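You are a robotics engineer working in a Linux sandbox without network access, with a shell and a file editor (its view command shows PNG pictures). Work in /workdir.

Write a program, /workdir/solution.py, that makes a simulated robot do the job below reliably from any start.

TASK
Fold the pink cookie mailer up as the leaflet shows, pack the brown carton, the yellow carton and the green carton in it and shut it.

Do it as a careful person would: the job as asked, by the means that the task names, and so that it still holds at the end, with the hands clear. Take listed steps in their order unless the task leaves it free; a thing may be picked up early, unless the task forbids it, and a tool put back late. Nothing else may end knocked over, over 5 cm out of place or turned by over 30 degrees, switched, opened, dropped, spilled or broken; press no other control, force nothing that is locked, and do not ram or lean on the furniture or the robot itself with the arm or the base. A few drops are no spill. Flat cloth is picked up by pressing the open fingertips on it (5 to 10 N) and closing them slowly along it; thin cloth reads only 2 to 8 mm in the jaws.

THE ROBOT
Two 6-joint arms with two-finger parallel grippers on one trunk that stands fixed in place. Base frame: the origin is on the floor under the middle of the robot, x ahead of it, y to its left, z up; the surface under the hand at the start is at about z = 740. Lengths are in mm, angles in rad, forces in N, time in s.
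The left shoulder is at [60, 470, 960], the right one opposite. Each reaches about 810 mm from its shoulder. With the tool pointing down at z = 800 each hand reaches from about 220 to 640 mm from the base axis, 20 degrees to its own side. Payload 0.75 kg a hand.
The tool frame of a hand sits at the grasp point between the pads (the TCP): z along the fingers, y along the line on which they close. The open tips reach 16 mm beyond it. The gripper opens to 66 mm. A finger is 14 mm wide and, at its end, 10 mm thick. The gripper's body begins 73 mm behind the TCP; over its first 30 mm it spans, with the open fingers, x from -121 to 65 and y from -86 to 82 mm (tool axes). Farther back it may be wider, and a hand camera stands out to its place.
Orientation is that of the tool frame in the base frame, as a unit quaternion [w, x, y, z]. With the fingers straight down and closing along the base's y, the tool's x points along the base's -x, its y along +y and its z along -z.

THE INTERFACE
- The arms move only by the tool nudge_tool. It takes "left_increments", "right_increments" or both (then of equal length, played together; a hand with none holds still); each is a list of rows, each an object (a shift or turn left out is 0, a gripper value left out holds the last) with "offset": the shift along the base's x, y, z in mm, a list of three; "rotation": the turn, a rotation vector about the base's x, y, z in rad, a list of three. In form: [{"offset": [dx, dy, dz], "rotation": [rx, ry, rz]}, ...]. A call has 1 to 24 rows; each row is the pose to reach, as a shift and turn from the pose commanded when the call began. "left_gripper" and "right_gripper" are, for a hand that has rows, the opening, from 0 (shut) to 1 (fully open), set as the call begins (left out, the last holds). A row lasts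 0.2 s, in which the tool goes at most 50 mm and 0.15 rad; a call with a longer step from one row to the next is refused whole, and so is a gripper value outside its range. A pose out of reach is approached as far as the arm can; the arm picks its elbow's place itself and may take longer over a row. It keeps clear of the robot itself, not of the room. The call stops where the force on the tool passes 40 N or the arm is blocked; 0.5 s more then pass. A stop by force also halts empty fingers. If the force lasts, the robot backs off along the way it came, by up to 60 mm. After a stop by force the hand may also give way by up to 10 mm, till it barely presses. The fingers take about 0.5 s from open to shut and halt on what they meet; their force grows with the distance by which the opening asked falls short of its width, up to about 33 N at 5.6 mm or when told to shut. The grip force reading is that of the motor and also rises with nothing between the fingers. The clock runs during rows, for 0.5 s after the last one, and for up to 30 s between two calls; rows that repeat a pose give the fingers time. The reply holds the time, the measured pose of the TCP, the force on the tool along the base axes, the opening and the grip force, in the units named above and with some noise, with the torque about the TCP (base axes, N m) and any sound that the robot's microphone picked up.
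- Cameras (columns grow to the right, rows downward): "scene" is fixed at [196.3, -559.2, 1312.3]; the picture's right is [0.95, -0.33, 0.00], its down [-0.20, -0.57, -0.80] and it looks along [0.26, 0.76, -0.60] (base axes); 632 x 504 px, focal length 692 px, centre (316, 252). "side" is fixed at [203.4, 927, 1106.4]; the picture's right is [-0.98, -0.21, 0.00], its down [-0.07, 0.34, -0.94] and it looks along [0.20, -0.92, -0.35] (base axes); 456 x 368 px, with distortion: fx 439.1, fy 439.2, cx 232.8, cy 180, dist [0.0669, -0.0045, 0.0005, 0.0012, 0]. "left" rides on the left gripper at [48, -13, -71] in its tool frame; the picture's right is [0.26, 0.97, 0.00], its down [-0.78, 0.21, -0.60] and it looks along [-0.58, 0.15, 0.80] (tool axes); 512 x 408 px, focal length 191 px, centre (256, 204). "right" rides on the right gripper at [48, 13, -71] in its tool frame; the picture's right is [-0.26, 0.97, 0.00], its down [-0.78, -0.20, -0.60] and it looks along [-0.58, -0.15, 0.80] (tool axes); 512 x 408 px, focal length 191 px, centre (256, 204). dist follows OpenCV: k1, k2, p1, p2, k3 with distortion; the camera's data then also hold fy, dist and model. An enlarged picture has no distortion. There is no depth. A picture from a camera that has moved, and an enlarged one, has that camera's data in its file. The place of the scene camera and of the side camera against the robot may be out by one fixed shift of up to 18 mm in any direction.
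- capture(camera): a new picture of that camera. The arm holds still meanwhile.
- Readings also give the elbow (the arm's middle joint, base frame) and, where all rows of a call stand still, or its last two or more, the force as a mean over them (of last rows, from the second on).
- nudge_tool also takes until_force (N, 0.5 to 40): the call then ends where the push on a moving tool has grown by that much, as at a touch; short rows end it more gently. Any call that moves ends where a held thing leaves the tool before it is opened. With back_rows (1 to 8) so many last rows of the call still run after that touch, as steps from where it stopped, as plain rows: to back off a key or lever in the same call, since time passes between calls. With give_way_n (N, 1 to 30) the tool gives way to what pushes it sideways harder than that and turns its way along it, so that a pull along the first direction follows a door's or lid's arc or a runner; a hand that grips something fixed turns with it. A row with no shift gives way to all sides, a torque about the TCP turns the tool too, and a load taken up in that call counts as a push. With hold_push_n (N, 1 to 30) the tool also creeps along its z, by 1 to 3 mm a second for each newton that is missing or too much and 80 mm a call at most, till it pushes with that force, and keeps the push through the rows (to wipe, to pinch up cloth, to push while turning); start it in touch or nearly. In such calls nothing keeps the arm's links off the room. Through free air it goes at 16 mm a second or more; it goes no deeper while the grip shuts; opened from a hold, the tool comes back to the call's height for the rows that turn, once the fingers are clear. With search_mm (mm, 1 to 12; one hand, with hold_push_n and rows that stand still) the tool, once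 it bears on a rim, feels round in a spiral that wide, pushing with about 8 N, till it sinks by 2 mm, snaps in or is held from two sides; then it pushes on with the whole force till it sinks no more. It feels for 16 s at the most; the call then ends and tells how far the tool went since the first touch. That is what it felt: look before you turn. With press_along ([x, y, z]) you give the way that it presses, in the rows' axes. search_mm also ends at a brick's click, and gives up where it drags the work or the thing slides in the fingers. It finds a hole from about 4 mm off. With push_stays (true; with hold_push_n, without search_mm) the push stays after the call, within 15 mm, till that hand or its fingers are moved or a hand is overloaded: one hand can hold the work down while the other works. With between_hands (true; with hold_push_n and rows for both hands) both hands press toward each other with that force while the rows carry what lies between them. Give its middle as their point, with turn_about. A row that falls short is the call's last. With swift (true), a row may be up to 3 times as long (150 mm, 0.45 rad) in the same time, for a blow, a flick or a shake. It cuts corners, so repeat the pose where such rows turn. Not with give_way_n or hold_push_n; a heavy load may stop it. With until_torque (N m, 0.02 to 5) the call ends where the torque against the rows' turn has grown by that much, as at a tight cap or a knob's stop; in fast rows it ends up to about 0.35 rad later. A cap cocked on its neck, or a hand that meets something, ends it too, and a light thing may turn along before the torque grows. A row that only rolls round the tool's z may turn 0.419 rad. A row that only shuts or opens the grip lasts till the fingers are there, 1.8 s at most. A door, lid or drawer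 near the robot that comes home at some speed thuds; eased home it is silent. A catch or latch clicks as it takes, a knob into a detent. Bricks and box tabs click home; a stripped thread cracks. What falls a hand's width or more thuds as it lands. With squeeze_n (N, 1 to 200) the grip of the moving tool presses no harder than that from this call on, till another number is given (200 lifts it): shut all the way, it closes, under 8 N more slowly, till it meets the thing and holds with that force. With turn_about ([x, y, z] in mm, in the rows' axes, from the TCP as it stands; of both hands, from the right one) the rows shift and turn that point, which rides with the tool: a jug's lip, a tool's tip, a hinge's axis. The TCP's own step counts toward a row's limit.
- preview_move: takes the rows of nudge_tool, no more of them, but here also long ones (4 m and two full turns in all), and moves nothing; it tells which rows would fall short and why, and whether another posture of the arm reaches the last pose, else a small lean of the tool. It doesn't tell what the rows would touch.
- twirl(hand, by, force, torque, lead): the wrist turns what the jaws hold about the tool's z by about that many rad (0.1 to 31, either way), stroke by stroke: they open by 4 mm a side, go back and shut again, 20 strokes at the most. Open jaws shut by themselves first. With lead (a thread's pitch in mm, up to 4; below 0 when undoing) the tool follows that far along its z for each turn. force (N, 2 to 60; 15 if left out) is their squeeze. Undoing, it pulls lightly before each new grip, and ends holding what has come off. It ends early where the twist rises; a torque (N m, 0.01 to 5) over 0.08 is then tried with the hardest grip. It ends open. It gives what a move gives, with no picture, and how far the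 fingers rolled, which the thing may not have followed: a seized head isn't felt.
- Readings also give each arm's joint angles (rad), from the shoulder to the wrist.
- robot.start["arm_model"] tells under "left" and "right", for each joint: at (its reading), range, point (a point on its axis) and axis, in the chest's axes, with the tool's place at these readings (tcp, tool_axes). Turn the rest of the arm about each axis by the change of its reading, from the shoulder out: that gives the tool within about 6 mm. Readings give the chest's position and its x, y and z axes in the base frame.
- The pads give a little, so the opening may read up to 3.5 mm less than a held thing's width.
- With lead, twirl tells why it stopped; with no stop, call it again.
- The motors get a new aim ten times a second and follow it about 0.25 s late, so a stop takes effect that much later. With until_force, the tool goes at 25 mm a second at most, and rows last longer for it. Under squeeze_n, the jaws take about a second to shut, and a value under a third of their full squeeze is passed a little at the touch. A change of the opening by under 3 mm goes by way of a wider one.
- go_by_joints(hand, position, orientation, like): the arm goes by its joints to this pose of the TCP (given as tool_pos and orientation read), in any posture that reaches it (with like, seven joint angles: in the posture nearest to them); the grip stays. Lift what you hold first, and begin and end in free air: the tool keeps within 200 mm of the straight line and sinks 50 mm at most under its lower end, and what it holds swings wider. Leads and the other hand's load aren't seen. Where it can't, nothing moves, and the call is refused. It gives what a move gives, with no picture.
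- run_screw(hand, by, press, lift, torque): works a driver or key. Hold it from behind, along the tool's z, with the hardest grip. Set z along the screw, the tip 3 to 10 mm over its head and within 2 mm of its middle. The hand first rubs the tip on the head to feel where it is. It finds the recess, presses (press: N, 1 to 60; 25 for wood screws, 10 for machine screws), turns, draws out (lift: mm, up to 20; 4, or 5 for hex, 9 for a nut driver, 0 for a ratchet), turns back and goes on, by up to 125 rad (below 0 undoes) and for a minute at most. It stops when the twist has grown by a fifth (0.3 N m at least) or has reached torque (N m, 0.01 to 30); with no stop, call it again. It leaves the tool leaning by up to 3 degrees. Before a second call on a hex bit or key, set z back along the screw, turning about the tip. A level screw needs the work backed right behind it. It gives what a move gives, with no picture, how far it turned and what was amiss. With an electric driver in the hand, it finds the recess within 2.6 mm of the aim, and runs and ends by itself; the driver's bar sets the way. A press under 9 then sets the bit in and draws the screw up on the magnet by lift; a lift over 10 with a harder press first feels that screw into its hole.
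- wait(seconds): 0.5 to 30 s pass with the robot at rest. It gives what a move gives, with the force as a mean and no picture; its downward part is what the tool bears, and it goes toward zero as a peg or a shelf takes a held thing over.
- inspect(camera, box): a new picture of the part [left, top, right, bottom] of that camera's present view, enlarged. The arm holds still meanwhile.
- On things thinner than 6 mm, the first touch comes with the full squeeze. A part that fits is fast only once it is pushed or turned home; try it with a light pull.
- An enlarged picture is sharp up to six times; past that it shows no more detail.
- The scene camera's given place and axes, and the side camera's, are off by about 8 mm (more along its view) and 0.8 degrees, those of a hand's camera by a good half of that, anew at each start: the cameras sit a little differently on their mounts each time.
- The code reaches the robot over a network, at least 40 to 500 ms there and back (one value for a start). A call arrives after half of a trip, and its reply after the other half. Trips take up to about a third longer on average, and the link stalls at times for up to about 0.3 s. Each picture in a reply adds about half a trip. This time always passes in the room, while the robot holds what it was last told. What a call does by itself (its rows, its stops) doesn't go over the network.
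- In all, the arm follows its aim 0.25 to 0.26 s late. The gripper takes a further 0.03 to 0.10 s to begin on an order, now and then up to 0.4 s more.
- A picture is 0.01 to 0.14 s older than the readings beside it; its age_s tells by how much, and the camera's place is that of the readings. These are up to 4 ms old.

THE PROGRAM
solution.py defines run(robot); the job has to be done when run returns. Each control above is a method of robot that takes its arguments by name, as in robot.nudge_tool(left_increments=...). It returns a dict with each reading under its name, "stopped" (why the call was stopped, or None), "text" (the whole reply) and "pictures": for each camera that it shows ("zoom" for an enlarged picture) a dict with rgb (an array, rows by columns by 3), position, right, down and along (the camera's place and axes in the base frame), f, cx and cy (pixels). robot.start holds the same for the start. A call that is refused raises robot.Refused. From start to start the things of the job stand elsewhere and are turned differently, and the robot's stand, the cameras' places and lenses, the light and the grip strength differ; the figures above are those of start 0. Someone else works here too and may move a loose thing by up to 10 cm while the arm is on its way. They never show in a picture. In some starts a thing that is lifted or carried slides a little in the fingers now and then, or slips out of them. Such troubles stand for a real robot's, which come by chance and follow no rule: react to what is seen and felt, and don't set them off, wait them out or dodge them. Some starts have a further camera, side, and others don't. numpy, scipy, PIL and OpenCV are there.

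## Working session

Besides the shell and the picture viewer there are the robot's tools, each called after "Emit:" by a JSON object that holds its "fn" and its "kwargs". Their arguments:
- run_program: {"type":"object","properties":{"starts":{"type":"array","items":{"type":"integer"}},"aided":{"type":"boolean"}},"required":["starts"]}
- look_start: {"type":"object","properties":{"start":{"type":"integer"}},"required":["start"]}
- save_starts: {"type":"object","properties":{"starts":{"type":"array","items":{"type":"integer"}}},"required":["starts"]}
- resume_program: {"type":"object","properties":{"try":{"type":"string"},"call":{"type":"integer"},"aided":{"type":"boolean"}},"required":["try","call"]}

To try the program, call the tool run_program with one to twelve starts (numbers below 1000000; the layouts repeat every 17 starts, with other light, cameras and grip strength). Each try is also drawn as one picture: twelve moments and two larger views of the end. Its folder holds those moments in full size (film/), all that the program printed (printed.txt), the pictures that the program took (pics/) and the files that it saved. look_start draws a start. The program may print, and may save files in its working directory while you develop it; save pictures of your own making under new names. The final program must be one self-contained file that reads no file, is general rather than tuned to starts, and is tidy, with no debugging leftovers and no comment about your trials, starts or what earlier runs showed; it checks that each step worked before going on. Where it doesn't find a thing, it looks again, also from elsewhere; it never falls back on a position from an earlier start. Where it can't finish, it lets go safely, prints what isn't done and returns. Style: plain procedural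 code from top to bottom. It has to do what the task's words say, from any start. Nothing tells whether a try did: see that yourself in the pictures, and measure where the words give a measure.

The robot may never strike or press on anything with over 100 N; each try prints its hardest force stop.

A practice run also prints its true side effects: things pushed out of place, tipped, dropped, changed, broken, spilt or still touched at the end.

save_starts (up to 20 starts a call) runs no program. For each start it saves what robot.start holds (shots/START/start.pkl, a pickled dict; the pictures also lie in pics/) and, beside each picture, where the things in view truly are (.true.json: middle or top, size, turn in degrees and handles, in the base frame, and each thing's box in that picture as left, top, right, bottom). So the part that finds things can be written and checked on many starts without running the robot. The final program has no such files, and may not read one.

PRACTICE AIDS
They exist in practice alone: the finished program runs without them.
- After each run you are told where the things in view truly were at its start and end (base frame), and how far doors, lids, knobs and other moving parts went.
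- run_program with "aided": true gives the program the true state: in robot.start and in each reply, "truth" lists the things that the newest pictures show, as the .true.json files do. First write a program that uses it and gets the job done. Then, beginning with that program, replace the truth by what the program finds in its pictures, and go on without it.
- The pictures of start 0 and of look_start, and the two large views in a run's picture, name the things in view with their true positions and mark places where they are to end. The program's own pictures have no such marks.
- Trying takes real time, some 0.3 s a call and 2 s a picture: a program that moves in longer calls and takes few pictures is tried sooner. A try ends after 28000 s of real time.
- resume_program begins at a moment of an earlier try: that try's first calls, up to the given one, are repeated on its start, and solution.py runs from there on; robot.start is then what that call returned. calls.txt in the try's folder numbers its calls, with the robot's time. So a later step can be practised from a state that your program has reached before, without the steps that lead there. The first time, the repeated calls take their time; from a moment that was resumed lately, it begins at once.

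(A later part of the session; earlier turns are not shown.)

```bash
cd /workdir && cat f/p6_pack.py f/p7_shut.py f/p8_run.py
```

```text
# ---------------------------------------------------------------- the cartons

SLOTS = (45.5, -45.5, 0)
PACKING_PITCH = -18
GRASP_HEIGHT = 15
GRASP_OPENING = 56
HAND_LANE = vec((345, -100), (545, -100), (545, -205), (345, -205))


def work_area():
    """For each cell of the table's grid, its distance from where the mailer and the low hands will pass."""
    grid = table_grid(5)
    free = np.ones(grid.shape[:2], np.uint8)
    outlines = [HAND_LANE]
    stops = [frame(), SCOOPING_PLACE, *REARING_WAY, WAY_HOME, HOME]
    for leg, (start, end) in enumerate(zip(stops, stops[1:])):
        for x, y, yaw in np.linspace(start, start + np.r_[end[:2] - start[:2], wrap(end[2] - start[2])], 12):
            outlines += [np.array(panel[3]) @ rz(yaw)[:2, :2].T + (x, y) for name, panel in PANELS.items()
                         if leg < 3 or name.split()[-1] in ("floor", "outer", "top", "inner")]
    for outline in outlines:
        cv2.fillPoly(free, [np.round((outline - grid[0, 0, :2]) / 5).astype(np.int32)], 0)
    return 5 * cv2.distanceTransform(free, cv2.DIST_L2, 5)


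def gap_to(area, pose):
    columns, rows = np.round((carton_points(pose)[:, :2] - table_grid(5)[0, 0, :2]) / 5).astype(int).T
    return area[rows, columns].min()


def in_the_way():
    area = work_area()
    return sorted((c for c in COLOURS if gap_to(area, job.cartons[c]) < 14), key=lambda c: job.cartons[c][1])


def obstacles_for(colour):
    return np.vstack([mailer_points()] + [carton_points(job.cartons[c]) for c in COLOURS if c != colour])


def over_carton(pose, turn, pitch, lean=0):
    axes = rz(pose[2] + turn) @ rx(lean) @ tool_axes("right", pitch, 0, -180)
    return vec(*pose[:2], TABLE + GRASP_HEIGHT) - axes @ TIP, axes, ZERO


def best_grasp(pose, obstacles, pitches, leans=(0,)):
    """The (turn, pitch, lean) that suits best to take a carton at a pose; None if none does."""
    found = []
    for turn, pitch, lean in itertools.product((0, 180), pitches, leans):
        grasp = over_carton(pose, turn, pitch, lean)
        postures = [posture("right", *w[:2]) for w in (grasp, shifted(grasp, z=70), shifted(grasp, z=25, back=110))]
        if all(q is not None and q[1] < 1.16 and q[4] > 0.3 and abs(q[5]) < 2.9 for q in postures):
            gap = min(room("right", shifted(grasp, back=back), GRASP_OPENING, obstacles) for back in (0, 25, 110))
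            strain = max(0, 0.6 - min(q[4] for q in postures)) + max(0, max(q[2] for q in postures) - 2.6)
            if gap > 3:
                found.append((abs(lean) + abs(pitch) / 4 + 40 * strain - min(gap, 20), (turn, pitch, lean)))
    return min(found)[1] if found else None


def take_carton(colour, way):
    """Picks a carton up in one of the ways that best_grasp tells."""
    hand, grasp = "right", over_carton(job.cartons[colour], *way)
    swing({hand: shifted(grasp, z=25, back=110), "left": parked("left")}, {hand: OPEN})
    move(hand, shifted(grasp, back=110), free=True)
    grasp = over_carton(look_at_carton(colour), *way)
    move(hand, shifted(grasp, back=25), 20, grip=GRASP_OPENING, free=True)
    settle(hand)
    move(hand, grasp, 8)
    need(norm(measured(hand)[0] - grasp[0]) < 7, f"a finger has met the {colour} carton")
    set_grip(hand, 0, squeeze_n=15)
    set_grip(hand, 0)
    need(23 < width(hand) < 44, f"the {colour} carton isn't in the fingers")
    job.carrying = True
    move(hand, shifted(grasp, z=70), 20)


def release_carton(opening):
    need(width("right") > 23, "the carton has slipped from the fingers")
    job.carrying = False
    set_grip("right", opening, squeeze_n=200)


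def free_spot(colour, pitch):
    """A pose out of the way at which a carton can be set down and later be taken for packing."""
    obstacles, now, area = obstacles_for(colour), job.cartons[colour], work_area()
    others = np.vstack([carton_points(job.cartons[c]) for c in COLOURS if c != colour])[:, :2]
    spots = [vec(x, y, 0) for x in range(290, 575, 10) for y in range(-250, -150, 10)]
    for pose in sorted(spots, key=lambda pose: norm(pose[:2] - now[:2]) / 4 + pose[1]):
        beside = (np.abs(others - pose[:2]) - (CARTON[:2] / 2 + (14, 34))).max(1).min()
        if beside > 0 and gap_to(area, pose) > 19 and best_grasp(pose, obstacles, [PACKING_PITCH]):
            way = best_grasp(pose, obstacles, [pitch])
            if way:
                return over_carton(pose, *way), pose
    return None


def set_aside(*colours):
    """Moves the first of these cartons for which there is a grasp and a free spot."""
    for colour in colours:
        way = best_grasp(job.cartons[colour], obstacles_for(colour), (0, -18, 18, -30, 30), (0, -8, 8, -15, 15))
        found = way and free_spot(colour, way[1])
        if found:
            break
    need(found, "there is no way to set a carton aside")
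    take_carton(colour, way)
    down, job.cartons[colour] = found
    swing({"right": shifted(down, z=70)})
    move("right", shifted(down, z=12), 15, free=True)
    move("right", shifted(down, z=1), 5)
    release_carton(GRASP_OPENING)
    move("right", [shifted(down, back=45), shifted(down, back=45, z=90)], 25, free=True)


def pack(colour, slot):
    hand = "right"
    way = best_grasp(job.cartons[colour], obstacles_for(colour), [PACKING_PITCH])
    if not way:
        return set_aside(colour)

    def over_slot(z, v=slot):
        return spot((4, v, z), tool_axes(hand, PACKING_PITCH, 0, -180))

    q = posture(hand, *over_slot(28)[:2])
    if q is None or q[1] > 1.18:
        hold_side("left", CLOSING_PLACE)
        return free_side("left")
    take_carton(colour, way)
    place, axes, _ = arms[hand].aim
    move(hand, (vec(place[0], min(place[1], job.origin[1] - 280), TABLE + 100), axes, ZERO), 25)
    swing({hand: over_slot(105, -280)})
    move(hand, over_slot(100), 25)
    look(["left"])
    move(hand, over_slot(84), 10, free=True)
    settle(hand)
    move(hand, over_slot(28 if slot else 32), 8)
    release_carton(46)
    job.cartons[colour] = vec(*to_base((4, slot, 0))[:2], job.yaw)
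    move(hand, over_slot(70), 10)
    move(hand, [over_slot(115), over_slot(150, -200)], 25, free=True)


# ---------------------------------------------------------------- tuck flap, wings and lid

def hold_side(hand, place):
    """Grips a finished side wall and brings the mailer to a place by it."""
    def grasp():
        return spot((-24, SIDE[hand] * 89.7, 38), tool_axes(hand, -8, 0, -180))

    swing({hand: shifted(grasp(), u=-10, v=SIDE[hand] * 70, z=20, back=70)}, {hand: 36})
    move(hand, shifted(grasp(), back=70), free=True)
    confirm(hand)
    move(hand, shifted(grasp(), back=30), 15, free=True)
    settle(hand)
    move(hand, grasp(), 8, free=True)
    move(hand, pressing(grasp(), 8), grip=0)
    need(5 < width(hand) < 12, "the side wall isn't in the fingers")
    if distance_from(place) > 8:
        carry(hand, place, grasp)
        move(hand, pressing(grasp(), 8))
    look([OTHER[hand]])


def free_side(hand):
    move(hand, shifted(arms[hand].aim), grip=34)
    move(hand, shifted(arms[hand].aim, back=80), 15, free=True)
    move(hand, shifted(arms[hand].aim, v=SIDE[hand] * 70, z=40), free=True)


def lid_frame(back, lid):
    """The middle of the lid's crease, and axes with x out of the lid's outer face and z along the lid."""
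    return vec(51.4 + 58 * cos(back), 0, CARD / 2 + 58 * sin(back)), ry(90 - back - lid)


def fold_tuck(hand):
    """Pinches the tuck flap from the side and bends it so that it rests at a good half of square."""
    back, lid, start, top = job.angles["back"], job.angles["lid"], job.angles["tuck"], 100

    def pinch(angle):
        crease, axes = lid_frame(back - (angle - start) / 25, lid - (angle - start) / 12)
        flap = axes @ ry(-angle)
        target = crease + axes @ vec(0, 0, 99.4) + flap @ vec(0, SIDE[hand] * 56, 31)
        return spot(target, flap @ tool_axes(hand, 0, 80, 90))

    swing({hand: shifted(pinch(start), v=SIDE[hand] * 70)}, {hand: 50})
    move(hand, pinch(start), 12, free=True)
    settle(hand)
    set_grip(hand, 0)
    need(holds_card(hand), "the tuck flap isn't in the fingers")
    move(hand, [pinch(angle) for angle in np.linspace(start, top, 9)], 10)
    move(hand, [pinch(angle) for angle in np.linspace(top, 0.56 * top, 5)], 12)
    set_grip(hand, 30)
    move(hand, shifted(arms[hand].aim, v=SIDE[hand] * 70), 14, free=True)
    expect({"tuck": 54})


def fold_wing(hand):
    """Sweeps a wing round with one finger and pinches it nearly flat against the lid."""
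    crease, lid = lid_frame(job.angles["back"], job.angles["lid"])
    axes, gap = lid @ tool_axes(hand, 0, 62, 90), 9

    def pad(ahead, v, opening=OPEN):
        point = vec(0, -np.sign(axes[0, 1]) * opening / 2, 14)
        return spot(crease + lid @ vec(-ahead, SIDE[hand] * v, 42), axes, point)

    pinched = pad(gap, 54, gap + 1.5)
    swing({hand: shifted(pad(-10, 185), z=90)}, {hand: OPEN})
    move(hand, [pad(-22, 160), pad(-22, 114)], 18, free=True)
    move(hand, [pad(10, 112), pad(25, 103), pad(33, 90), pad(32, 74), pad(23, 56)], 7)
    move(hand, line(pad(23, 56), pinched, count=3), 50, grip=gap + 1.5)
    move(hand, line(pinched, pad(33, 60), count=3), 50, grip=OPEN)
    move(hand, [pad(33, 90), pad(30, 170)], 12)
    expect({hand + " wing": 94})


def tuck_is_folded():
    return job.angles["tuck"] > 42


def wing_is_folded(hand):
    return job.angles[hand + " wing"] > 86


def fold_flaps(hand):
    hold_side(OTHER[hand], HOME if hand == "left" else CLOSING_PLACE)
    if not tuck_is_folded():
        fold_tuck(hand)
        look([hand])
    if not wing_is_folded(hand):
        fold_wing(hand)
    free_side(OTHER[hand])


def lid_slope():
    """The lid's angle over the open top: 0 when shut."""
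    return 180 - job.angles["back"] - job.angles["lid"]


def on_lid(slope, back, along):
    """A point of the lid's middle line, and the lid's outward normal."""
    crease = vec(51.4 + 58 * cos(back), 0, 59.3)
    return crease + along * vec(-cos(slope), 0, sin(slope)), vec(sin(slope), 0, cos(slope))


def before_front(hand, gap=0):
    return spot((-63 - gap, SIDE[hand] * 12, 34), rz(SIDE[hand] * 18) @ tool_axes(hand, 0, 62, -90))


def lower_lid():
    """Creases the lid till it stands half open by itself; the left hand keeps the box from sliding."""
    hand, other, low = "right", "left", 33
    start, back = lid_slope(), job.angles["back"]
    axes = rz(22) @ tool_axes(hand, 0, 54, -90)

    def finger(slope, gap=0):
        point, normal = on_lid(slope, np.interp(slope, (60, max(start, 61)), (90, back)), 78)
        push = 0 if gap else np.interp(slope, (30, 95), (2, 0))
        return spot(point + normal * (CARD / 2 + gap), axes, tip_corner(axes, vec(-1, 0, -1)), -normal * push)

    swing({other: shifted(before_front(other, 8), v=110, z=70), hand: shifted(finger(start, 14), v=-120, z=40)},
          {hand: 0, other: 0})
    move(other, before_front(other, 8), free=True)
    confirm(hand)
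    move(other, before_front(other), 8, free=True)
    move(hand, finger(start, 14), 25, free=True)
    move(hand, [finger(slope) for slope in np.linspace(start, low, 9)], 7)
    move(hand, [finger(45), finger(60), finger(80, 14), shifted(finger(80, 14), v=-120, z=40)], 14)
    move(other, [before_front(other, 8), shifted(before_front(other, 8), v=110, z=70)], free=True)
    expect({"lid": 26, "back": 87})


def tuck_is_in():
    return lid_slope() < 35 and job.angles["tuck"] > 75


def lead_tuck_in():
    """One finger on the tuck flap bends it and draws the lid down till the flap is behind the front wall."""
    hand, other, lever = "left", "right", 33
    start, bend, back = lid_slope(), job.angles["tuck"], job.angles["back"]
    axes, rear_axes = rz(22) @ tool_axes(hand, 0, 63, -90), rz(26) @ tool_axes(other, 0, 53, -90)
    rear_corner = tip_corner(rear_axes, vec(-1, 0, -1))

    def finger(slope, tuck, gap=0):
        crease, _ = on_lid(slope, np.interp(tuck, (bend, bend + 35), (back, 88)), 99.4)
        along, normal = vec(-cos(tuck - slope), 0, -sin(tuck - slope)), vec(-sin(tuck - slope), 0, cos(tuck - slope))
        push = np.clip(tuck - bend, 0, 0.42 * tuck) * 4.4 / lever
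        return spot(crease + along * lever + normal * (CARD / 2 + gap), axes, tip_corner(axes, vec(1, 0, -1)),
                    -normal * push)

    def behind(gap):
        return spot((54.5 + gap, -18, 22), rear_axes, rear_corner)

    swing({other: shifted(behind(25), u=-20, v=-140, z=100), hand: shifted(finger(start, bend, 18), v=90, z=40)},
          {hand: 0, other: 0})
    move_both({other: [shifted(behind(25), z=60), behind(25)], hand: finger(start, bend, 18)}, 25, free=True)
    confirm(hand)
    move(other, behind(0), 8, free=True)
    stop = behind(0)
    settle(hand)
    move(hand, finger(start, bend), 6)
    for slope, tuck in (((start + 41) / 2, bend + 2), (41, bend + 5), (39, max(72, bend + 8)), (38, 88), (37, 101),
                        (29, 101), (22, 100)):
        brace = job.axes @ vec(-max(0, tuck - 60) / 8, 0, 0)
        play({hand: line(arms[hand].aim, finger(slope, tuck), 6), other: [(*stop[:2], brace)]})
        given = where(other, rear_corner)[0] - 54.5
        if tuck > 70 and given > 0:
            set_frame(*to_base((given, 0, 0))[:2], job.yaw)
    last = arms[hand].aim
    play({hand: line(last, shifted(last, u=-17), count=6), other: line(arms[other].aim, stop, count=6)})
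    move(hand, shifted(last, u=-25, z=17), 6)
    move_both({other: [behind(12), shifted(behind(12), v=-120, z=70)], hand: shifted(last, u=-20, v=60, z=90)}, 25)
    expect({"lid": 70, "tuck": 90, "back": 88})


def lid_is_shut():
    return lid_slope() < 6 and job.angles["tuck"] > 75


def press_lid():
    hand = "left"
    axes = rz(22) @ tool_axes(hand, 0, 63, -90)

    def finger(z, press=0):
        return spot((-24, 0, z), axes, tip_corner(axes, vec(1, 0, -1)), -press * UP)

    above = 75 + 76 * math.tan(math.radians(np.clip(lid_slope(), 0, 40)))
    swing({hand: shifted(finger(above + 30), v=60)}, {hand: 0})
    move(hand, finger(above), free=True)
    confirm(hand)
    move(hand, [finger(75, 3), finger(60, 4)], 5)
    move(hand, finger(58, 9), 5)
    move(hand, [finger(68), finger(100)], 5)
    move(hand, shifted(finger(140), v=90), free=True)
    expect({"lid": 91, "tuck": 88, "back": 89})


# ---------------------------------------------------------------- the job

TRIES = 5


def let_go():
    """Stops pressing, opens the fingers a little, and draws both hands back and up."""
    job.carrying = False
    for hand in HANDS:
        try:
            move(hand, shifted(arms[hand].aim), grip=min(OPEN, width(hand) + 22), squeeze_n=200)
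            if arms[hand].aim[0][2] < TABLE + 230:
                move(hand, shifted(arms[hand].aim, back=50), 12)
                move(hand, shifted(arms[hand].aim, v=SIDE[hand] * 60, z=TABLE + 250 - arms[hand].aim[0][2]), 20)
        except Trouble as trouble:
            print(f"the {hand} hand couldn't draw back: {trouble}")


def next_step():
    """The step that is needed next, with its arguments; None once the job is done."""
    if tuck_is_in():
        return None if lid_is_shut() else (press_lid,)
    if all(side_is_shut(hand) for hand in HANDS):
        for colour, slot in zip(COLOURS, SLOTS):
            if colour not in job.packed:
                return pack, colour, slot
        for hand in HANDS:
            if not (tuck_is_folded() and wing_is_folded(hand)):
                return fold_flaps, hand
        return (lead_tuck_in,) if lid_slope() < 76 else (lower_lid,)
    if job.angles["back"] < 20 and in_the_way():
        return set_aside, *in_the_way()
    if job.angles["back"] < 20 and distance_from(SCOOPING_PLACE) > (45 if front_is_started() else 25):
        return (slide_blank,)
    if job.angles["back"] < 55:
        return (raise_front_and_back,)
    if job.angles["front"] < 74:
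        return (crease_front,)
    for hand in HANDS:
        if not (side_is_shut(hand) or ear_is_in(hand, "back") and ear_is_in(hand, "front")):
            return fold_ears, hand
    return shut_side, "right" if side_is_shut("left") else "left"


def attempt(step, *arguments):
    """Takes a step, and looks at what it has done."""
    try:
        step(*arguments)
    except Trouble as trouble:
        print(f"{step.__name__}: {trouble}")
        let_go()
    if step is not set_aside:
        look()
    if step in (set_aside, slide_blank, pack) or step is shut_side and all(map(side_is_shut, HANDS)):
        find_cartons()


def run(robot):
    set_up(robot)
    job.carrying, job.cartons = False, {}
    job.angles, job.changed = {name: 0.0 for name in PANELS if name != "floor"}, set()
    tries = collections.Counter()
    try:
        calibrate()
        find_cartons()
        for step in iter(next_step, None):
            tries[step] += 1
            need(tries[step] <= TRIES, f"{step[0].__name__} didn't work in {TRIES} tries")
            attempt(*step)
        print("The mailer is folded, packed and shut.")
        swing({hand: parked(hand) for hand in HANDS})
    except Trouble as trouble:
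        print("The job isn't done:", trouble)
        let_go()
```

```bash
cd /workdir && cat f/p4_look.py
```

```text
# ---------------------------------------------------------------- fitting the mailer to pictures
#
# A shape is the mailer's x, y and yaw, followed by the angles of its folds.

NAMES = list(PANELS)
OUTLINES = [np.array(panel[3]) for panel in PANELS.values()]
CORNERS = np.array([(*corner, CARD / 2) for outline in OUTLINES for corner in outline])
CORNER_PANELS = np.array([i for i, outline in enumerate(OUTLINES) for _ in outline])
FOLD_RANGES = np.array([(-45 if "ear" in name else -3, 93 if name.split()[-1] in ("back", "outer") else 125)
                        for name in NAMES])
ROLLS = ((0, 0), (15, 8), (33, 68), (55, 25), (50, 95), (70, 110), (92, 87), (97, 45))
EDGES = panel_edges(6)
EDGE_PANELS = np.array([NAMES.index(edge[0]) for edge in EDGES])
EDGE_POINTS, EDGE_NORMALS, EDGE_KINDS = (np.array([edge[i] for edge in EDGES]) for i in (1, 2, 3))


def hangs_on(name, other):
    return name is not None and (name == other or hangs_on(PANELS[name][0], other))


HANGS_ON = np.array([[hangs_on(name, other) for other in NAMES] for name in NAMES])


def draw_blank():
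    """A map of the flat blank, 1 mm to the cell with the origin at (300, 300): each cell's panel, or -1."""
    cells = np.full((600, 600), -1, np.int16)
    for i, outline in enumerate(OUTLINES):
        cv2.fillPoly(cells, [np.round(outline + 300).astype(np.int32)], i)
    return cells


BLANK = draw_blank()


def shape_now():
    return np.r_[frame(), [job.angles[name] for name in NAMES[1:]]]


def unfold(shape):
    """The turns and shifts that take the panels from the flat blank to their places in the base frame."""
    turns, shifts = map(np.array, zip(*panel_frames(dict(zip(NAMES[1:], shape[3:]))).values()))
    return rz(shape[2]) @ turns, shifts @ rz(shape[2]).T + vec(*shape[:2], TABLE)


def prepare(view):
    """Adds to a view what the fit needs: where it shows card, and the tones whose steps are edges."""
    pink, hidden = pinkness(view["rgb"]), robot_mask(view)
    plain, card = np.median(pink[pink < 0.045]), np.median(np.r_[pink[pink > 0.06], 0.1])
    pink = (pink - plain) / (card - plain)
    hidden *= cv2.blur(pink, (3, 3)) < 0.45
    grey = np.log(cv2.GaussianBlur(view["rgb"].astype(np.float32).mean(2), (0, 0), 0.7) + 10)
    view["card"] = (np.clip(5 * pink - 2.2, -1, 1) * (1 - hidden)).astype(np.float32)
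    view["coarse"] = cv2.resize(view["card"], None, fx=0.5, fy=0.5, interpolation=cv2.INTER_AREA)
    view["tones"] = np.dstack([np.minimum(pink, 0.9), grey, hidden]).astype(np.float32)
    view["scale"] = norm(view["position"] - to_base((0, 0, 30))) / view["f"]


def cover(view, turns, shifts):
    """The area of card less the area of anything else that a picture shows within the mailer's outline."""
    mask = np.zeros(view["coarse"].shape, np.uint8)
    pixels = project(view, np.einsum("nij,nj->ni", turns[CORNER_PANELS], CORNERS) + shifts[CORNER_PANELS])
    pixels = np.clip(4 * pixels - 4, -1e5, 1e5).astype(np.int32)
    for panel in range(len(NAMES)):
        cv2.fillPoly(mask, [pixels[CORNER_PANELS == panel]], 1, shift=3)
    return cv2.mean(view["coarse"], mask)[0] * cv2.countNonZero(mask) * 4 * view["scale"] ** 2


def edges_in_sight(view, turns, shifts, wanted):
    """The wanted edge points that a camera has in sight: their panels, places, pixels and normals."""
    eyes = np.einsum("pi,pij->pj", view["position"] - shifts, turns)
    panels, flat, outward = EDGE_PANELS[wanted], EDGE_POINTS[wanted], EDGE_NORMALS[wanted]
    inside = eyes[panels, 2] > CARD / 2
    flat[:, 2] = CARD * inside
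    points = np.einsum("nij,nj->ni", turns[panels], flat) + shifts[panels]
    local = (points - shifts[:, None]) @ turns
    rays = eyes[:, None] - local
    share = (CARD / 2 - local[..., 2]) / (rays[..., 2] + 1e-9)
    cells = np.clip(local[..., :2] + share[..., None] * rays[..., :2] + 300.5, 0, 599).astype(int)
    covered = (BLANK[cells[..., 1], cells[..., 0]] == np.arange(len(NAMES))[:, None]) & (share > 0.002)
    steep = np.abs(eyes[:, 2]) > 0.1 * np.linalg.norm(view["position"] - job.origin)
    kinds = EDGE_KINDS[wanted]
    ok = ~covered.any(0) & steep[panels] & (kinds != "slit") & ((kinds == "rim") | ~inside)
    outward = np.einsum("nij,nj->ni", turns[panels], outward)[ok]
    panels, points = panels[ok], points[ok]
    pixels, normals = edge_normals(view, points, np.cross(outward, turns[panels, :, 2]), outward)
    ok = in_view(view, pixels)
    return panels[ok], points[ok], pixels[ok], normals[ok]


def edge_matches(view, pixels, normals, span):
    """The best edge within span mm along each normal: its offset in pixels, and its strength from -1 to 1."""
    steps = np.arange(-round(span / view["scale"]) - 2, round(span / view["scale"]) + 3)
    pink, grey, hidden = sample(view["tones"], pixels[:, None] + normals[:, None] * steps[:, None]).transpose(2, 0, 1)
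    strength = np.clip(pink[:, :-2] - pink[:, 2:], 0, None) / 0.3
    strength += np.minimum(np.abs(grey[:, :-2] - grey[:, 2:]) / 0.12, 1)
    strength *= np.clip(3 * pink[:, :-2] - 0.5, 0, 1) * (1 - 0.3 * np.abs(steps[1:-1]) / steps[-2])
    rows, best = np.arange(len(pixels)), strength[:, 1:-1].argmax(1) + 1
    before, peak, after = (strength[rows, best + k] for k in (-1, 0, 1))
    offset = steps[1:-1][best] + np.clip((after - before) / (2 * (2 * peak - before - after) + 1e-6), -0.5, 0.5)
    return offset, np.clip(2 * peak - 1, -1, 1) * (hidden.max(1) < 0.5)


def fit_of(views, shape, panel=0):
    """How well a shape suits the pictures, by its outline and by the edges that hang on one panel."""
    turns, shifts = unfold(shape)
    total = 0
    for view in views:
        _, _, pixels, normals = edges_in_sight(view, turns, shifts, HANGS_ON[EDGE_PANELS, panel])
        total += cover(view, turns, shifts)
        if len(pixels):
            total += 24 * edge_matches(view, pixels, normals, 2.5)[1].sum()
    return total


def search_pose(views, shape):
    """The shape moved to where most of its panels fall on card in the pictures."""
    rows, columns = np.nonzero(BLANK[::17, ::17] >= 0)
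    panels, flat = BLANK[::17, ::17][rows, columns], np.c_[columns * 17 - 300, rows * 17 - 300, 0 * rows]
    turns, shifts = unfold(np.r_[0, 0, 0, shape[3:]])
    points = np.einsum("nij,nj->ni", turns[panels], flat) + shifts[panels]
    pose = shape[:3]
    for step, count, turn, turn_count in ((20, 6, 10, 4), (6, 3, 3, 3), (2.5, 2, 1.2, 2)):
        ticks = step * np.arange(-count, count + 1)
        places = pose[:2] + np.array(list(itertools.product(ticks, ticks)))
        found = []
        for yaw in pose[2] + turn * np.arange(-turn_count, turn_count + 1):
            moved = points @ rz(yaw).T + np.c_[places, np.zeros(len(places))][:, None]
            scores = -0.02 * np.linalg.norm(places - shape[:2], axis=1)
            for view in views:
                pixels = project(view, moved)
                scores = scores + ((sample(view["card"], pixels) - 0.4) * in_view(view, pixels)).sum(1)
            found.append((scores.max(), *places[scores.argmax()], yaw))
        pose = np.array(max(found)[1:])
    return np.r_[pose, shape[3:]]


def scan_fold(views, shape, panel, expected, whole_side=False):
    """The shape with one fold at the angle that suits best; leaving the expected angle has to be earned."""
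    folds = slice(panel + 2, panel + (5 if whole_side else 3))
    if whole_side:
        angles = [(outer, *roll) for outer in (0, 15, 30, 41, 48, 55, 70, 90) for roll in ROLLS]
    else:
        angles = np.arange(*FOLD_RANGES[panel], 6)
    trials = [np.r_[shape[:folds.start], a, shape[folds.stop:]] for a in (shape[folds], expected[folds], *angles)]
    stake = 100 if NAMES[panel] in job.changed else 400
    return max(trials, key=lambda trial: fit_of(views, trial, panel)
               - stake * min(1, np.abs(trial - expected)[folds].max() / 15))


def support(views, shape):
    """For each panel: how many points of its edges and of those that hang on it do show, and how many don't."""
    turns, shifts = unfold(shape)
    shown, missing = np.zeros((2, len(NAMES)))
    for view in views:
        panels, _, pixels, normals = edges_in_sight(view, turns, shifts, EDGE_PANELS >= 0)
        if len(panels):
            strength = edge_matches(view, pixels, normals, 3)[1]
            shown += (strength > 0) @ HANGS_ON[panels].astype(int)
            missing += (strength < 0) @ HANGS_ON[panels].astype(int)
    return shown, missing


def refine(views, shape, spans=(9, 6, 4, 2.5, 2.5)):
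    """Draws a shape onto the edges near it; each camera may look a little aside."""
    start, count = shape, len(shape)
    spread = np.r_[20, 20, 10, np.full(count - 3, 5)]
    spread = np.r_[spread, np.repeat([0.4 if view["name"] in HANDS else 2.5 for view in views], 2)]
    x = np.r_[shape, np.zeros(2 * len(views))]
    for span in spans:
        turns, shifts = unfold(x[:count])
        axes = np.array([UP] + [turn @ vec(*PANELS[name][2], 0) for name, turn in zip(NAMES[1:], turns[1:])])
        pivots = np.array([shifts[0]] + [turn @ vec(*PANELS[name][1], CARD / 2) + shift
                                         for name, turn, shift in zip(NAMES[1:], turns[1:], shifts[1:])])
        slopes, misses = [], []
        for i, view in enumerate(views):
            panels, points, pixels, normals = edges_in_sight(view, turns, shifts, EDGE_PANELS >= 0)
            if len(panels):
                aside = slice(count + 2 * i, count + 2 * i + 2)
                offset, strength = edge_matches(view, pixels + x[aside] / view["scale"], normals, span)
                gain = np.einsum("knj,nj->nk", project(view, points + np.eye(3)[:, None]) - pixels, normals)
                swings = np.radians(np.cross(axes, points[:, None] - pivots)) * HANGS_ON[panels, :, None]
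                slope = np.zeros((len(panels), len(x)))
                slope[:, :count] = np.c_[gain[:, :2], np.einsum("npk,nk->np", swings, gain)] * view["scale"]
                slope[:, aside] = normals
                slopes.append(slope[strength > 0])
                misses.append(offset[strength > 0] * view["scale"])
        if not slopes:
            break
        slope, miss, step = np.vstack(slopes), np.concatenate(misses), np.zeros(len(x))
        for _ in range(4):
            weight = 0.3 / (1 + ((miss - slope @ step) / (span / 3)) ** 2) ** 2
            step = np.linalg.solve(slope.T * weight @ slope + np.diag(spread ** -2.0), slope.T * weight @ miss
                                   + (np.r_[start, np.zeros(2 * len(views))] - x) / spread ** 2)
        x = x + step
        x[3:count] = np.clip(x[3:count], *FOLD_RANGES[1:].T)
    return x[:count]


def best_place(views, shape):
    """The shape refined where it is, or at another place if it suits badly there."""
    trials = [refine(views, shape)]
    shown, missing = support(views, trials[0])
    if shown[0] < 4 * missing[0] + 20:
        trials.append(refine(views, search_pose(views, shape)))
    return max(trials, key=lambda trial: fit_of(views, trial))


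def fit_mailer(views):
    """The shape that the pictures show, starting from the one expected."""
    expected = shape_now()
    shape = best_place(views, expected)
    for turn in range(3):
        before = shape.copy()
        shown, missing = support(views, shape)
        for panel, name in list(enumerate(NAMES))[1:]:
            if "ear" in name and shape[NAMES.index(name.split()[0] + " outer") + 2] > 30:
                shape[panel + 2] = expected[panel + 2]
            elif missing[panel] > 0.3 * shown[panel] + 2 or name in job.changed and turn == 0:
                if name.endswith("outer"):
                    shape = scan_fold(views, shape, panel, expected, whole_side=True)
                shape = scan_fold(views, shape, panel, expected)
                shown, missing = support(views, shape)
        if np.abs(shape - before).max() < 4:
            break
        shape = best_place(views, shape)
    return refine(views, shape, (4, 2.5, 2.5))


# ---------------------------------------------------------------- looking at the mailer

def viewpoint(hand, busy=False):
    """A pose from which a hand's camera has a free view of the mailer; busy: the other hand is at work."""
    s, other = SIDE[hand], OTHER[hand]
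    place, axes, _ = arms[other].aim
    obstacles = hand_points(other, arms[other].opening) @ axes.T + place + (0 if busy else 1000 * UP)
    for turn, lean, distance in ((35, 30, 300), (20, 35, 310), (0, 38, 320), (-20, 38, 320), (0, 45, 370)):
        axes = rz(s * turn) @ tool_axes(hand, 0, lean, -90)
        ray = rz(s * turn) @ vec(0, -s * sin(lean + 13), -cos(lean + 13))
        pose = (to_base((10, 0, 50)) - distance * ray - axes @ arms[hand].mount[0], axes, ZERO)
        q = posture(hand, *pose[:2])
        if q is not None and q[4] > 0.35 and room(hand, pose, OPEN, obstacles) > 45:
            return pose
    return parked(hand)


def expect(angles):
    job.angles.update(angles)
    job.changed.update(angles)


def views_of_mailer(cameras):
    points = mailer_points()
    points = np.vstack([points + 25 * way for way in np.vstack([np.eye(3), -np.eye(3)])])
    views = [picture(name, points) for name in cameras]
    return [view for view in views if view]


def track(views):
    """Takes the mailer's shape from the pictures; tells whether they show it well, and about where expected."""
    for view in views:
        prepare(view)
    shape = fit_mailer(views)
    shown, missing = support(views, shape)
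    if shown[0] < 1.5 * missing[0] + 40:
        return False
    near = distance_from(shape[:3]) < 45
    set_frame(*shape[:3])
    job.angles.update(zip(NAMES[1:], shape[3:]))
    if near:
        job.changed = set()
    return near


def look(hands=HANDS):
    """Finds how the mailer stands; where it isn't found, the next pictures take in the whole table."""
    cameras = [name for name in job.trusted if name in hands or name not in HANDS]
    for turn in range(4):
        swing({hand: viewpoint(hand, len(hands) == 1) for hand in hands}, {hand: OPEN for hand in hands})
        if track([picture(name) for name in cameras] if turn % 2 else views_of_mailer(cameras)):
            return
    need(False, "the mailer isn't to be seen as expected")


def confirm(hand):
    """A quick look that the mailer hasn't been moved while the hand was on its way."""
    views = views_of_mailer([hand, "scene"])
    for view in views:
        prepare(view)
    shape = best_place(views, shape_now())
    shown, missing = support(views, shape)
    need(distance_from(shape[:3]) < 14 or shown[0] < 3 * missing[0] + 40, "the mailer has been moved")
```

```bash
cd /workdir && cat f/p3_calib.py f/p4_mcartons.py
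```

```text
# ---------------------------------------------------------------- pictures

def camera_axes(camera):
    return np.array([camera["right"], camera["down"], camera["along"]])


def placed(camera, position, axes):
    return dict(camera, position=position, right=axes[0], down=axes[1], along=axes[2])


def hand_camera(hand, q, camera, fix):
    """A hand's camera at its true place for these joint readings."""
    place, axes = true_pose(hand, q, fix)
    position, mount = arms[hand].mount
    return placed(camera, place + axes @ (position + fix[6:9]), mount @ rotation(fix[9:12]).T @ axes.T)


def project(camera, points):
    local = (points - camera["position"]) @ camera_axes(camera).T
    depth = np.maximum(local[..., 2:], 1e-3)
    return local[..., :2] / depth * camera["f"] + (camera["cx"], camera["cy"])


def in_view(camera, pixels, margin=3):
    rows, columns = camera["rgb"].shape[:2]
    return (pixels > margin).all(-1) & (pixels < (columns - margin, rows - margin)).all(-1)


def sample(image, pixels):
    """The image's values at pixel places, interpolated."""
    grid = np.clip(pixels.reshape(-1, pixels.shape[-2], 2) - 0.5, -1, 5000).astype(np.float32)
    values = cv2.remap(image, grid, None, cv2.INTER_LINEAR, borderMode=cv2.BORDER_REPLICATE)
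    return values.reshape(pixels.shape[:-1] + image.shape[2:])


def camera_now(name):
    if name in HANDS:
        return hand_camera(name, read_joints(name), job.cameras[name], arms[name].fix)
    return job.cameras[name]


def picture(name, points=None):
    """A new picture, enlarged around the points if any are given; None if they aren't in view."""
    camera = camera_now(name)
    if points is None:
        reply = call("capture", camera=name)
    else:
        size = np.array(camera["rgb"].shape[1::-1])
        pixels = project(camera, points)
        low, high = np.clip(pixels.min(0), 0, size), np.clip(pixels.max(0), 0, size)
        if (high - low).min() < 12:
            return None
        half = size * np.clip(((high - low) / size).max(), 1 / 6, 1) / 2
        middle = np.clip((low + high) / 2, half, size - half)
        reply = call("inspect", camera=name, box=[int(x) for x in (*(middle - half), *(middle + half))])
    shot = next(iter(reply["pictures"].values()))
    camera = camera_now(name)
    return dict(placed(shot, camera["position"], camera_axes(camera)), name=name)


def pinkness(rgb):
    smooth = cv2.GaussianBlur(rgb.astype(np.float32), (0, 0), 0.7)
    return (smooth[..., 0] + smooth[..., 2] - 2 * smooth[..., 1]) / (smooth.sum(2) + 150)


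def robot_mask(view):
    """1 where the dark robot hides the room, else 0."""
    pink, grey = pinkness(view["rgb"]), view["rgb"].astype(np.float32).mean(2)
    level = 0.45 * np.median(grey[pink > 0.06]) if (pink > 0.06).any() else 60
    dark = cv2.morphologyEx((grey < level).astype(np.uint8), cv2.MORPH_OPEN, np.ones((9, 9)))
    return cv2.dilate(dark, np.ones((5, 5))).astype(np.float32)


def edge_normals(view, points, along, outward):
    """Where edge points lie in a picture, and the edges' outward normals there."""
    pixels = project(view, points)
    tangent = project(view, points + 0.5 * along) - pixels
    normals = np.stack([tangent[:, 1], -tangent[:, 0]], 1)
    normals *= np.sign((normals * (project(view, points + 0.5 * outward) - pixels)).sum(1))[:, None]
    return pixels, normals / (np.linalg.norm(normals, axis=1)[:, None] + 1e-9)


def strongest_fall(image, pixels, normals, span):
    """The steepest fall of an image along each normal: its place, its height and the value before it."""
    steps = np.arange(-span - 1.5, span + 1.51, 0.25)
    values = sample(image, pixels[:, None] + normals[:, None] * steps[:, None])
    fall = values[:, :-12] - values[:, 12:]
    rows, best = np.arange(len(fall)), fall.argmax(1)
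    near = np.abs(np.arange(fall.shape[1]) - best[:, None]) < 8
    weight = np.clip(fall - 0.7 * fall[rows, best][:, None], 0, None) * near
    offset = (weight * steps[6:-6]).sum(1) / (weight.sum(1) + 1e-9)
    return pixels + normals * offset[:, None], fall[rows, best], values[rows, best]


# ---------------------------------------------------------------- finding the flat blank

def table_grid(step):
    xs, ys = np.arange(-60, 860, step), np.arange(-560, 700, step)
    return np.stack([*np.meshgrid(xs, ys), np.full((len(ys), len(xs)), TABLE)], -1)


def search_blank(views):
    """The pose at which the blank's shape best covers the pink on the table, and the share that fits."""
    step, half = 5, 58
    grid = table_grid(step)
    evidence = np.zeros(grid.shape[:2], np.float32)
    for view in views:
        signs = np.where(robot_mask(view) > 0, 0, np.where(pinkness(view["rgb"]) > 0.035, 1, -1))
        pixels = project(view, grid)
        evidence += sample(signs.astype(np.float32), pixels) * in_view(view, pixels)
    evidence = cv2.copyMakeBorder(np.clip(evidence, -1, 1), *[half] * 4, cv2.BORDER_CONSTANT)
    best = (-1, None)
    for yaw in range(-180, 180, 4):
        shape = np.zeros((2 * half + 1,) * 2, np.uint8)
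        for panel in PANELS.values():
            outline = np.array(panel[3]) @ rz(yaw)[:2, :2].T / step + half
            cv2.fillPoly(shape, [np.round(outline).astype(np.int32)], 1)
        template = 2.0 * shape - cv2.dilate(shape, np.ones((9, 9)))
        scores = cv2.matchTemplate(evidence, template.astype(np.float32), cv2.TM_CCORR)
        _, score, _, (column, row) = cv2.minMaxLoc(scores)
        best = max(best, (score / np.abs(template).sum(), (*grid[row, column, :2], yaw)))
    return best[1], best[0]


def rim_hits(view, axes, origin, span):
    """The blank's rim in a picture: points of the rim, their normals and the pixels where they show."""
    if "pink" not in view:
        view.update(pink=pinkness(view["rgb"]), hidden=robot_mask(view))
    pixels, normals = edge_normals(view, RIM @ axes.T + origin, np.cross(RIM_NORMALS, UP) @ axes.T,
                                   RIM_NORMALS @ axes.T)
    hits, fall, before = strongest_fall(view["pink"], pixels, normals, span)
    ok = in_view(view, pixels) & (fall > 0.025) & (before > 0.04) & (sample(view["hidden"], hits) < 0.5)
    return RIM[ok], normals[ok], hits[ok]


def fit_blank(view, doubt):
    """The flat blank's pose as a camera sees it that may be turned by doubt degrees; None if unseen."""
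    signs = np.where(robot_mask(view) > 0, 0, np.where(pinkness(view["rgb"]) > 0.035, 1, -1))
    signs = cv2.GaussianBlur(signs.astype(np.float32), (0, 0), 2)
    ticks, eye = np.linspace(-doubt, doubt, 13), view["position"]
    tilts = np.radians([(a, b, c) for a in ticks for b in ticks for c in ticks[::2]]) @ camera_axes(view)
    turns = Rotation.from_rotvec(tilts).as_matrix()

    def seen(margin):
        points = to_base(RIM + margin * RIM_NORMALS)[::2]
        pixels = project(view, np.einsum("kij,nj->kni", turns, points - eye) + eye)
        return sample(signs, pixels) * in_view(view, pixels)

    best, most = None, 30
    for k in np.argsort(-np.minimum(seen(-6), -seen(8)).sum(1))[:3]:
        axes, origin = turns[k] @ job.axes, turns[k] @ (job.origin - eye) + eye
        for span in (16, 10, 7, 5, 3, 2, 1.5):
            points, normals, hits = rim_hits(view, axes, origin, span)
            if len(points) < 20:
                break
            points = points @ axes.T + origin
            middle = points.mean(0)

            def misses(x):
                moved = (points - middle) @ rotation(x[3:] / 200).T + middle + x[:3]
                return np.r_[((project(view, moved) - hits) * normals).sum(1), 0.02 * x]

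            fit = least_squares(misses, np.zeros(6), loss="cauchy", f_scale=max(0.4, span / 5))
            turn = rotation(fit.x[3:] / 200)
            axes, origin = turn @ axes, turn @ (origin - middle) + middle + fit.x[:3]
        else:
            good = (np.abs(fit.fun[:-6]) < 0.7).sum()
            if good > most:
                best, most = (axes, origin), good
    return best


# ---------------------------------------------------------------- calibration

CALIBRATION_POSES = [(0, 0, 0), (40, 10, 40), (15, -30, 85), (-20, 10, 60), (10, -40, 0), (45, -15, -40),
                     (15, 15, -85), (-15, -25, -50)]
FIX_SPREAD = vec(0.015, 0.015, 0.015, 0.05, 0.05, 0.08, 5, 5, 5, 0.01, 0.01, 0.01, 1, 1, 1.5)


def finger_hits(hand, view):
    """The edges of the open fingertips in the hand's own picture, as rim_hits gives them."""
    points, along, outward = [], [], []
    for s in (1, -1):
        half = width(hand) / 2
        a, b, c = vec(4.9, s * (half + 1.2), 15), vec(4.9, s * half, 15), vec(-4.9, s * half, 15)
        for start, end in ((a + vec(2.24, s * 4.97, -11), a), (b, c), (c, c + vec(-6.37, s * 1.68, -16))):
            for k in np.linspace(0.08, 0.92, 10):
                points.append(start + (end - start) * k)
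                along.append((end - start) / norm(end - start))
                outward.append(points[-1] - vec(0, s * (half + 3.5), 6))
    points, along, outward = map(np.array, (points, along, outward))
    place, axes = measured(hand)
    dark = -cv2.GaussianBlur(view["rgb"].astype(np.float32).mean(2), (0, 0), 0.7)
    scale = view["f"] / 190

    def edges(shift):
        return edge_normals(view, points @ axes.T + place + shift, along @ axes.T, outward @ axes.T)

    def contrast(shift):
        pixels, normals = edges(shift)
        step = 2.2 * scale * normals
        return np.minimum(sample(dark, pixels - step) - sample(dark, pixels + step), 40).mean()

    ticks = np.arange(-10, 10.1, 1.25)
    shift = max((vec(a, b, c) @ camera_axes(view) for a in ticks for b in ticks for c in (-6, 0, 6)), key=contrast)
    for span in (3, 1.5, 1, 1):
        pixels, normals = edges(shift)
        hits, fall, _ = strongest_fall(dark, pixels, normals, span * scale)
        ok = (fall > 12) & in_view(view, pixels)
        if ok.sum() < 8:
            break
        shift = least_squares(lambda x: ((edges(x)[0] - hits) * normals).sum(1)[ok] / scale, shift,
                              loss="cauchy", f_scale=0.3).x
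    return points[ok], normals[ok] / scale, hits[ok]


def calibration_pose(hand, out, back, roll, chance):
    """A pose near that leaning from which the hand sees the blank and is well clear of everything."""
    s = SIDE[hand]
    bulk = hand_blocks(hand, OPEN).reshape(-1, 3)
    for tries in range(2000):
        jitter = chance.normal(size=3) * tries / 30
        axes = rx(-s * (out + jitter[0])) @ ry(back + jitter[1]) @ rz(s * roll + jitter[2]) @ FINGERS_DOWN
        place = job.origin + chance.uniform((-80, -80, 100), (100, 220, 140)) * vec(1, s, 1)
        x, _, z = (bulk @ axes.T + place).T
        if z.min() < TABLE + 60 or x.max() > 560 or ((x < 230) & (z < TABLE + 150)).any():
            continue
        eye, ray = place + axes @ arms[hand].mount[0], axes @ vec(-0.3, 0.08 * s, 0.95)
        u, v, _ = to_mailer(eye + ray * (TABLE - eye[2]) / ray[2])
        if -50 < u < 150 and abs(v) < 130:
            q = posture(hand, place, axes)
            if q is not None and q[4] > 0.3:
                return place, axes, ZERO
    return None


def fit_fixes(sights):
    """Fits both arms' offsets and the blank's pose to all sights; returns the share of each that fits."""
    start = np.r_[arms["left"].fix, arms["right"].fix, frame(), 0]

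    def misses(x):
        found = []
        for hand, q, view, of_fingers, (points, normals, hits) in sights:
            fix = x[:15] if hand == "left" else x[15:30]
            place, axes = true_pose(hand, q, fix) if of_fingers else (vec(*x[30:32], TABLE + x[33]), rz(x[32]))
            pixels = project(hand_camera(hand, q, view, fix), points @ axes.T + place)
            found.append(((pixels - hits) * normals).sum(1) * (1 if of_fingers else 0.5))
        return found

    spread, centre = np.r_[FIX_SPREAD, FIX_SPREAD, 50, 50, 20, 2], np.r_[np.zeros(30), start[30:]]
    x = least_squares(lambda x: np.concatenate([0.7 * (x - centre) / spread, *misses(x)]), start, loss="soft_l1",
                      f_scale=0.5, x_scale=np.r_[FIX_SPREAD, FIX_SPREAD, 10, 10, 1, 2], max_nfev=30).x
    arms["left"].fix, arms["right"].fix = x[:15] - np.r_[np.zeros(14), x[33]], x[15:30] - np.r_[np.zeros(14), x[33]]
    set_frame(*x[30:33])
    for hand, arm in arms.items():
        arm.aim = (*true_pose(hand, arm.q), ZERO)
    return [np.mean(np.abs(miss) < 1.2) for miss in misses(x) if len(miss)]


def parked(hand):
    return vec(320, SIDE[hand] * 340, TABLE + 260), tool_axes(hand, 0, 0, -45), ZERO


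def fixed_cameras():
    return [name for name in job.cameras if name not in HANDS]


def fixed_views_of_blank():
    views = [picture(name, to_base(RIM + 45 * RIM_NORMALS)) for name in fixed_cameras()]
    return [view for view in views if view]


def find_blank():
    """Finds the flat blank roughly, with the fixed cameras or else from above with the hands."""
    swing({hand: parked(hand) for hand in HANDS})
    views = [picture("scene")]
    pose, share = search_blank(views)
    for y in (130, 300, -50):
        if share > 0.55:
            break
        hand = "left" if y > 0 else "right"
        swing({hand: (vec(370, y, TABLE + 300), FINGERS_DOWN, ZERO), OTHER[hand]: parked(OTHER[hand])})
        pose, share = max((pose, share), search_blank([picture("scene")]), search_blank([picture(hand)]),
                          key=lambda found: found[1])
    need(share > 0.3, "the flat mailer isn't to be seen")
    set_frame(*pose)


def calibrate():
    """Learns where fingers and cameras truly are, from how they see the flat blank."""
    find_blank()
    chance, sights = np.random.default_rng(1), []

    def sight(hand):
        view = picture(hand)
        pose = fit_blank(view, 9)
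        if pose:
            sights.append((hand, read_joints(hand), view, False, rim_hits(view, *pose, 1.5)))
        return view

    for hand in HANDS:
        swing({hand: viewpoint(hand), OTHER[hand]: parked(OTHER[hand])})
        sight(hand)
        for i, leaning in enumerate(CALIBRATION_POSES):
            pose = calibration_pose(hand, *leaning, chance)
            if pose:
                swing({hand: pose})
                view = sight(hand)
                if i % 4 == 0:
                    sights.append((hand, read_joints(hand), view, True, finger_hits(hand, view)))
        place, axes = measured(hand)
        view = picture(hand, vec((0, -55, 15), (0, 55, 15), (-25, 0, 0), (25, 0, 0)) @ axes.T + place)
        sights.append((hand, read_joints(hand), view, True, finger_hits(hand, view)))
        move(hand, shifted(arms[hand].aim, z=80), free=True)
    swing({hand: parked(hand) for hand in HANDS})
    for hand in HANDS:
        need(sum(s[0] == hand and not s[3] for s in sights) >= 4, f"the {hand} camera saw too little of the mailer")
    shares = fit_fixes(sights)
    need(np.mean(np.array(shares) > 0.6) > 0.8, "the pictures of the flat mailer don't agree")
    job.trusted = list(HANDS)
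    for view in fixed_views_of_blank():
        pose = fit_blank(view, 3)
        if pose:
            turn = job.axes @ pose[0].T
            position = turn @ (view["position"] - pose[1]) + job.origin
            if norm(position - view["position"]) < 70:
                job.cameras[view["name"]] = placed(job.cameras[view["name"]], position, camera_axes(view) @ turn.T)
                job.trusted.append(view["name"])




# ---------------------------------------------------------------- looking at the cartons

CARTON_TINTS = {"brown": (14, 8, 0.27), "yellow": (40, 6, 0.6), "green": (113, 28, 0.36)}    # hue, leeway, saturation
CARTON_VIEWPOINTS = (("right", -330), ("right", -205), ("right", -80))
SPARE_VIEWPOINTS = (("right", -430), ("right", 20), ("left", 130), ("left", 260), ("left", 390))


def carton_maps(view, colour):
    """How much each pixel looks like a carton's colour, like its label, like the robot, and like the carton."""
    rgb = cv2.GaussianBlur(view["rgb"].astype(np.float32), (0, 0), 0.6)
    brightest = rgb.max(2)
    grey = (brightest > 70) & (rgb.min(2) > 0.72 * brightest) & (pinkness(rgb) < 0.02)
    rgb /= np.median(rgb[grey], 0) if grey.any() else 130
    hue, saturation, value = cv2.split(cv2.cvtColor(rgb, cv2.COLOR_RGB2HSV))
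    tint, leeway, depth = CARTON_TINTS[colour]
    own = np.clip(2.5 - 1.5 * np.abs(wrap(hue - tint)) / leeway, 0, 1) * np.clip(1.5 * saturation / depth - 0.5, 0, 1)
    own *= (value * saturation > 0.055) & ((value < 0.85) | (colour != "brown"))
    label = np.clip(8 * (value - 1.16), 0, 1) * (saturation < 0.3) * (pinkness(rgb * 130) < 0.03)
    kernel = cv2.getStructuringElement(cv2.MORPH_ELLIPSE, (round(view["f"] / 80) * 2 + 1,) * 2)
    solid = cv2.morphologyEx(np.maximum(own, label).astype(np.float32), cv2.MORPH_CLOSE, kernel)
    robot = ((value < 0.42) & (value * saturation < 0.055)).astype(np.uint8)
    robot = cv2.morphologyEx(robot, cv2.MORPH_OPEN, np.ones((7, 7)))
    return np.dstack([own, label, robot, solid]).astype(np.float32)


def cuboid_edges(size):
    """Points along a cuboid's edges, and the normals of the two faces that meet at each."""
    found = []
    for along, (a, b) in enumerate(((1, 2), (0, 2), (0, 1))):
        for first, second in itertools.product(np.outer((1, -1), np.eye(3)[a]), np.outer((1, -1), np.eye(3)[b])):
            count = round(size[along] / 11)
            for k in (np.arange(count) + 0.5) / count * 2 - 1:
                found.append(((first + second + k * np.eye(3)[along]) * size / 2, first, second))
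    return map(np.array, zip(*found))


def outline_match(view, maps, size, poses, margin):
    """For each pose (x, y, yaw), the share of a carton's outline that shows in a picture."""
    points, first, second = cuboid_edges(size)
    turns = Rotation.from_euler("z", poses[:, 2:], degrees=True).as_matrix()
    middles = np.c_[poses[:, :2], np.full(len(poses), TABLE + size[2] / 2)]
    rays = (view["position"] - middles)[:, None] @ turns - points
    outline = ((rays * first).sum(2) > 0) != ((rays * second).sum(2) > 0)
    inside, outside = (project(view, (points + step * (first + second)) @ turns.swapaxes(1, 2) + middles[:, None])
                       for step in (-margin, margin))
    inner, outer = sample(maps, inside), sample(maps, outside)
    contrast = inner[..., 3] - outer[..., 0] - 0.5 * outer[..., 1]
    seen = outline & in_view(view, outside)
    tinted = np.minimum(1, 3 * (inner[..., 0] * seen).sum(1) / outline.sum(1))
    return tinted * (contrast * seen * (1 - 0.7 * outer[..., 2])).sum(1) / outline.sum(1)


def fit_carton(views, maps, size, place):
    """The pose near a place at which a carton suits the pictures best, and how well the best picture shows it."""
    pose = vec(*place, 0)
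    for margin, step, count, turn, turns in ((4, 6, 5, 15, 6), (2.5, 2, 3, 4, 3), (1.3, 0.7, 3, 1, 3)):
        shifts, yaws = step * np.arange(-count, count + 1), turn * np.arange(-turns, turns + 1)
        poses = pose + np.array(list(itertools.product(shifts, shifts, yaws)))
        pose = poses[sum(outline_match(v, m, size, poses, margin) for v, m in zip(views, maps)).argmax()]
    top = np.array(list(itertools.product(np.linspace(-30, 30, 9), (-12, -6, 0, 6, 12), [size[2]])))
    top = top @ rz(pose[2]).T + vec(*pose[:2], TABLE)
    labelled = [min(1, 5 * sample(m, project(v, top))[:, 1].mean()) for v, m in zip(views, maps)]
    return max(outline_match(v, m, size, pose[None], 2.5)[0] * (0.65 + 0.35 * label * (size[2] < size[1]))
               for v, m, label in zip(views, maps, labelled)), pose


def search_carton(views, colour):
    """The pose of a carton, flat or on its side, wherever it shows in the pictures; None if it doesn't."""
    maps, grid = [carton_maps(view, colour) for view in views], table_grid(5) + 24 * UP
    evidence = np.zeros(grid.shape[:2], np.float32)
    for view, found in zip(views, maps):
        pixels = project(view, grid)
        evidence = np.maximum(evidence, cv2.blur(sample(found, pixels)[..., 0] * in_view(view, pixels), (7, 7)))
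    evidence *= (np.abs(grid[..., 0] - 440) < 260) & (np.abs(grid[..., 1]) < 470)
    evidence = cv2.GaussianBlur(evidence, (0, 0), 2)
    best = (0.36, None)
    for _ in range(6):
        _, peak, _, (column, row) = cv2.minMaxLoc(evidence)
        if peak < 0.12 or best[0] > 0.72:
            break
        cv2.circle(evidence, (column, row), 9, 0, -1)
        for size in (CARTON, CARTON[[0, 2, 1]]):
            best = max(best, fit_carton(views, maps, size, grid[row, column, :2]), key=lambda found: found[0])
    return best[1]


def view_from_above(hand, y):
    axes = tool_axes(hand, 0, 0, -90)
    swing({hand: (vec(400, y, TABLE + 260), axes, ZERO), OTHER[hand]: parked(OTHER[hand])}, {hand: OPEN})
    return picture(hand)


def lies_in_mailer(pose):
    u, v, _ = to_mailer(vec(*pose[:2], TABLE))
    return abs(u) < 22 and abs(v) < 68 and abs(wrap(pose[2] - job.yaw, 180)) < 30


def find_cartons():
    views = [view_from_above(*viewpoint) for viewpoint in CARTON_VIEWPOINTS]
    poses = {colour: search_carton(views, colour) for colour in COLOURS}
    for viewpoint in SPARE_VIEWPOINTS:
        unseen = [colour for colour, pose in poses.items() if pose is None]
        if unseen:
            views = [view_from_above(*viewpoint)] + [picture(name) for name in job.trusted if name not in HANDS]
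            poses.update({colour: search_carton(views, colour) for colour in unseen})
    for colour, pose in poses.items():
        need(pose is not None, f"the {colour} carton isn't to be seen")
    job.cartons = poses
    job.packed = [colour for colour in COLOURS if lies_in_mailer(poses[colour])]


def look_at_carton(colour):
    """The pose of a carton as the right hand sees it from just above."""
    known = job.cartons[colour]
    view = picture("right", vec(*known[:2], TABLE + 14) + 75 * np.vstack([np.eye(3), -np.eye(3)]))
    pose = view and search_carton([view], colour)
    need(pose is not None, f"the {colour} carton isn't where it was")
    pose[2] = known[2] + wrap(pose[2] - known[2], 180)
    need(norm(pose - known) < 15, f"the {colour} carton has moved")
    return pose
```

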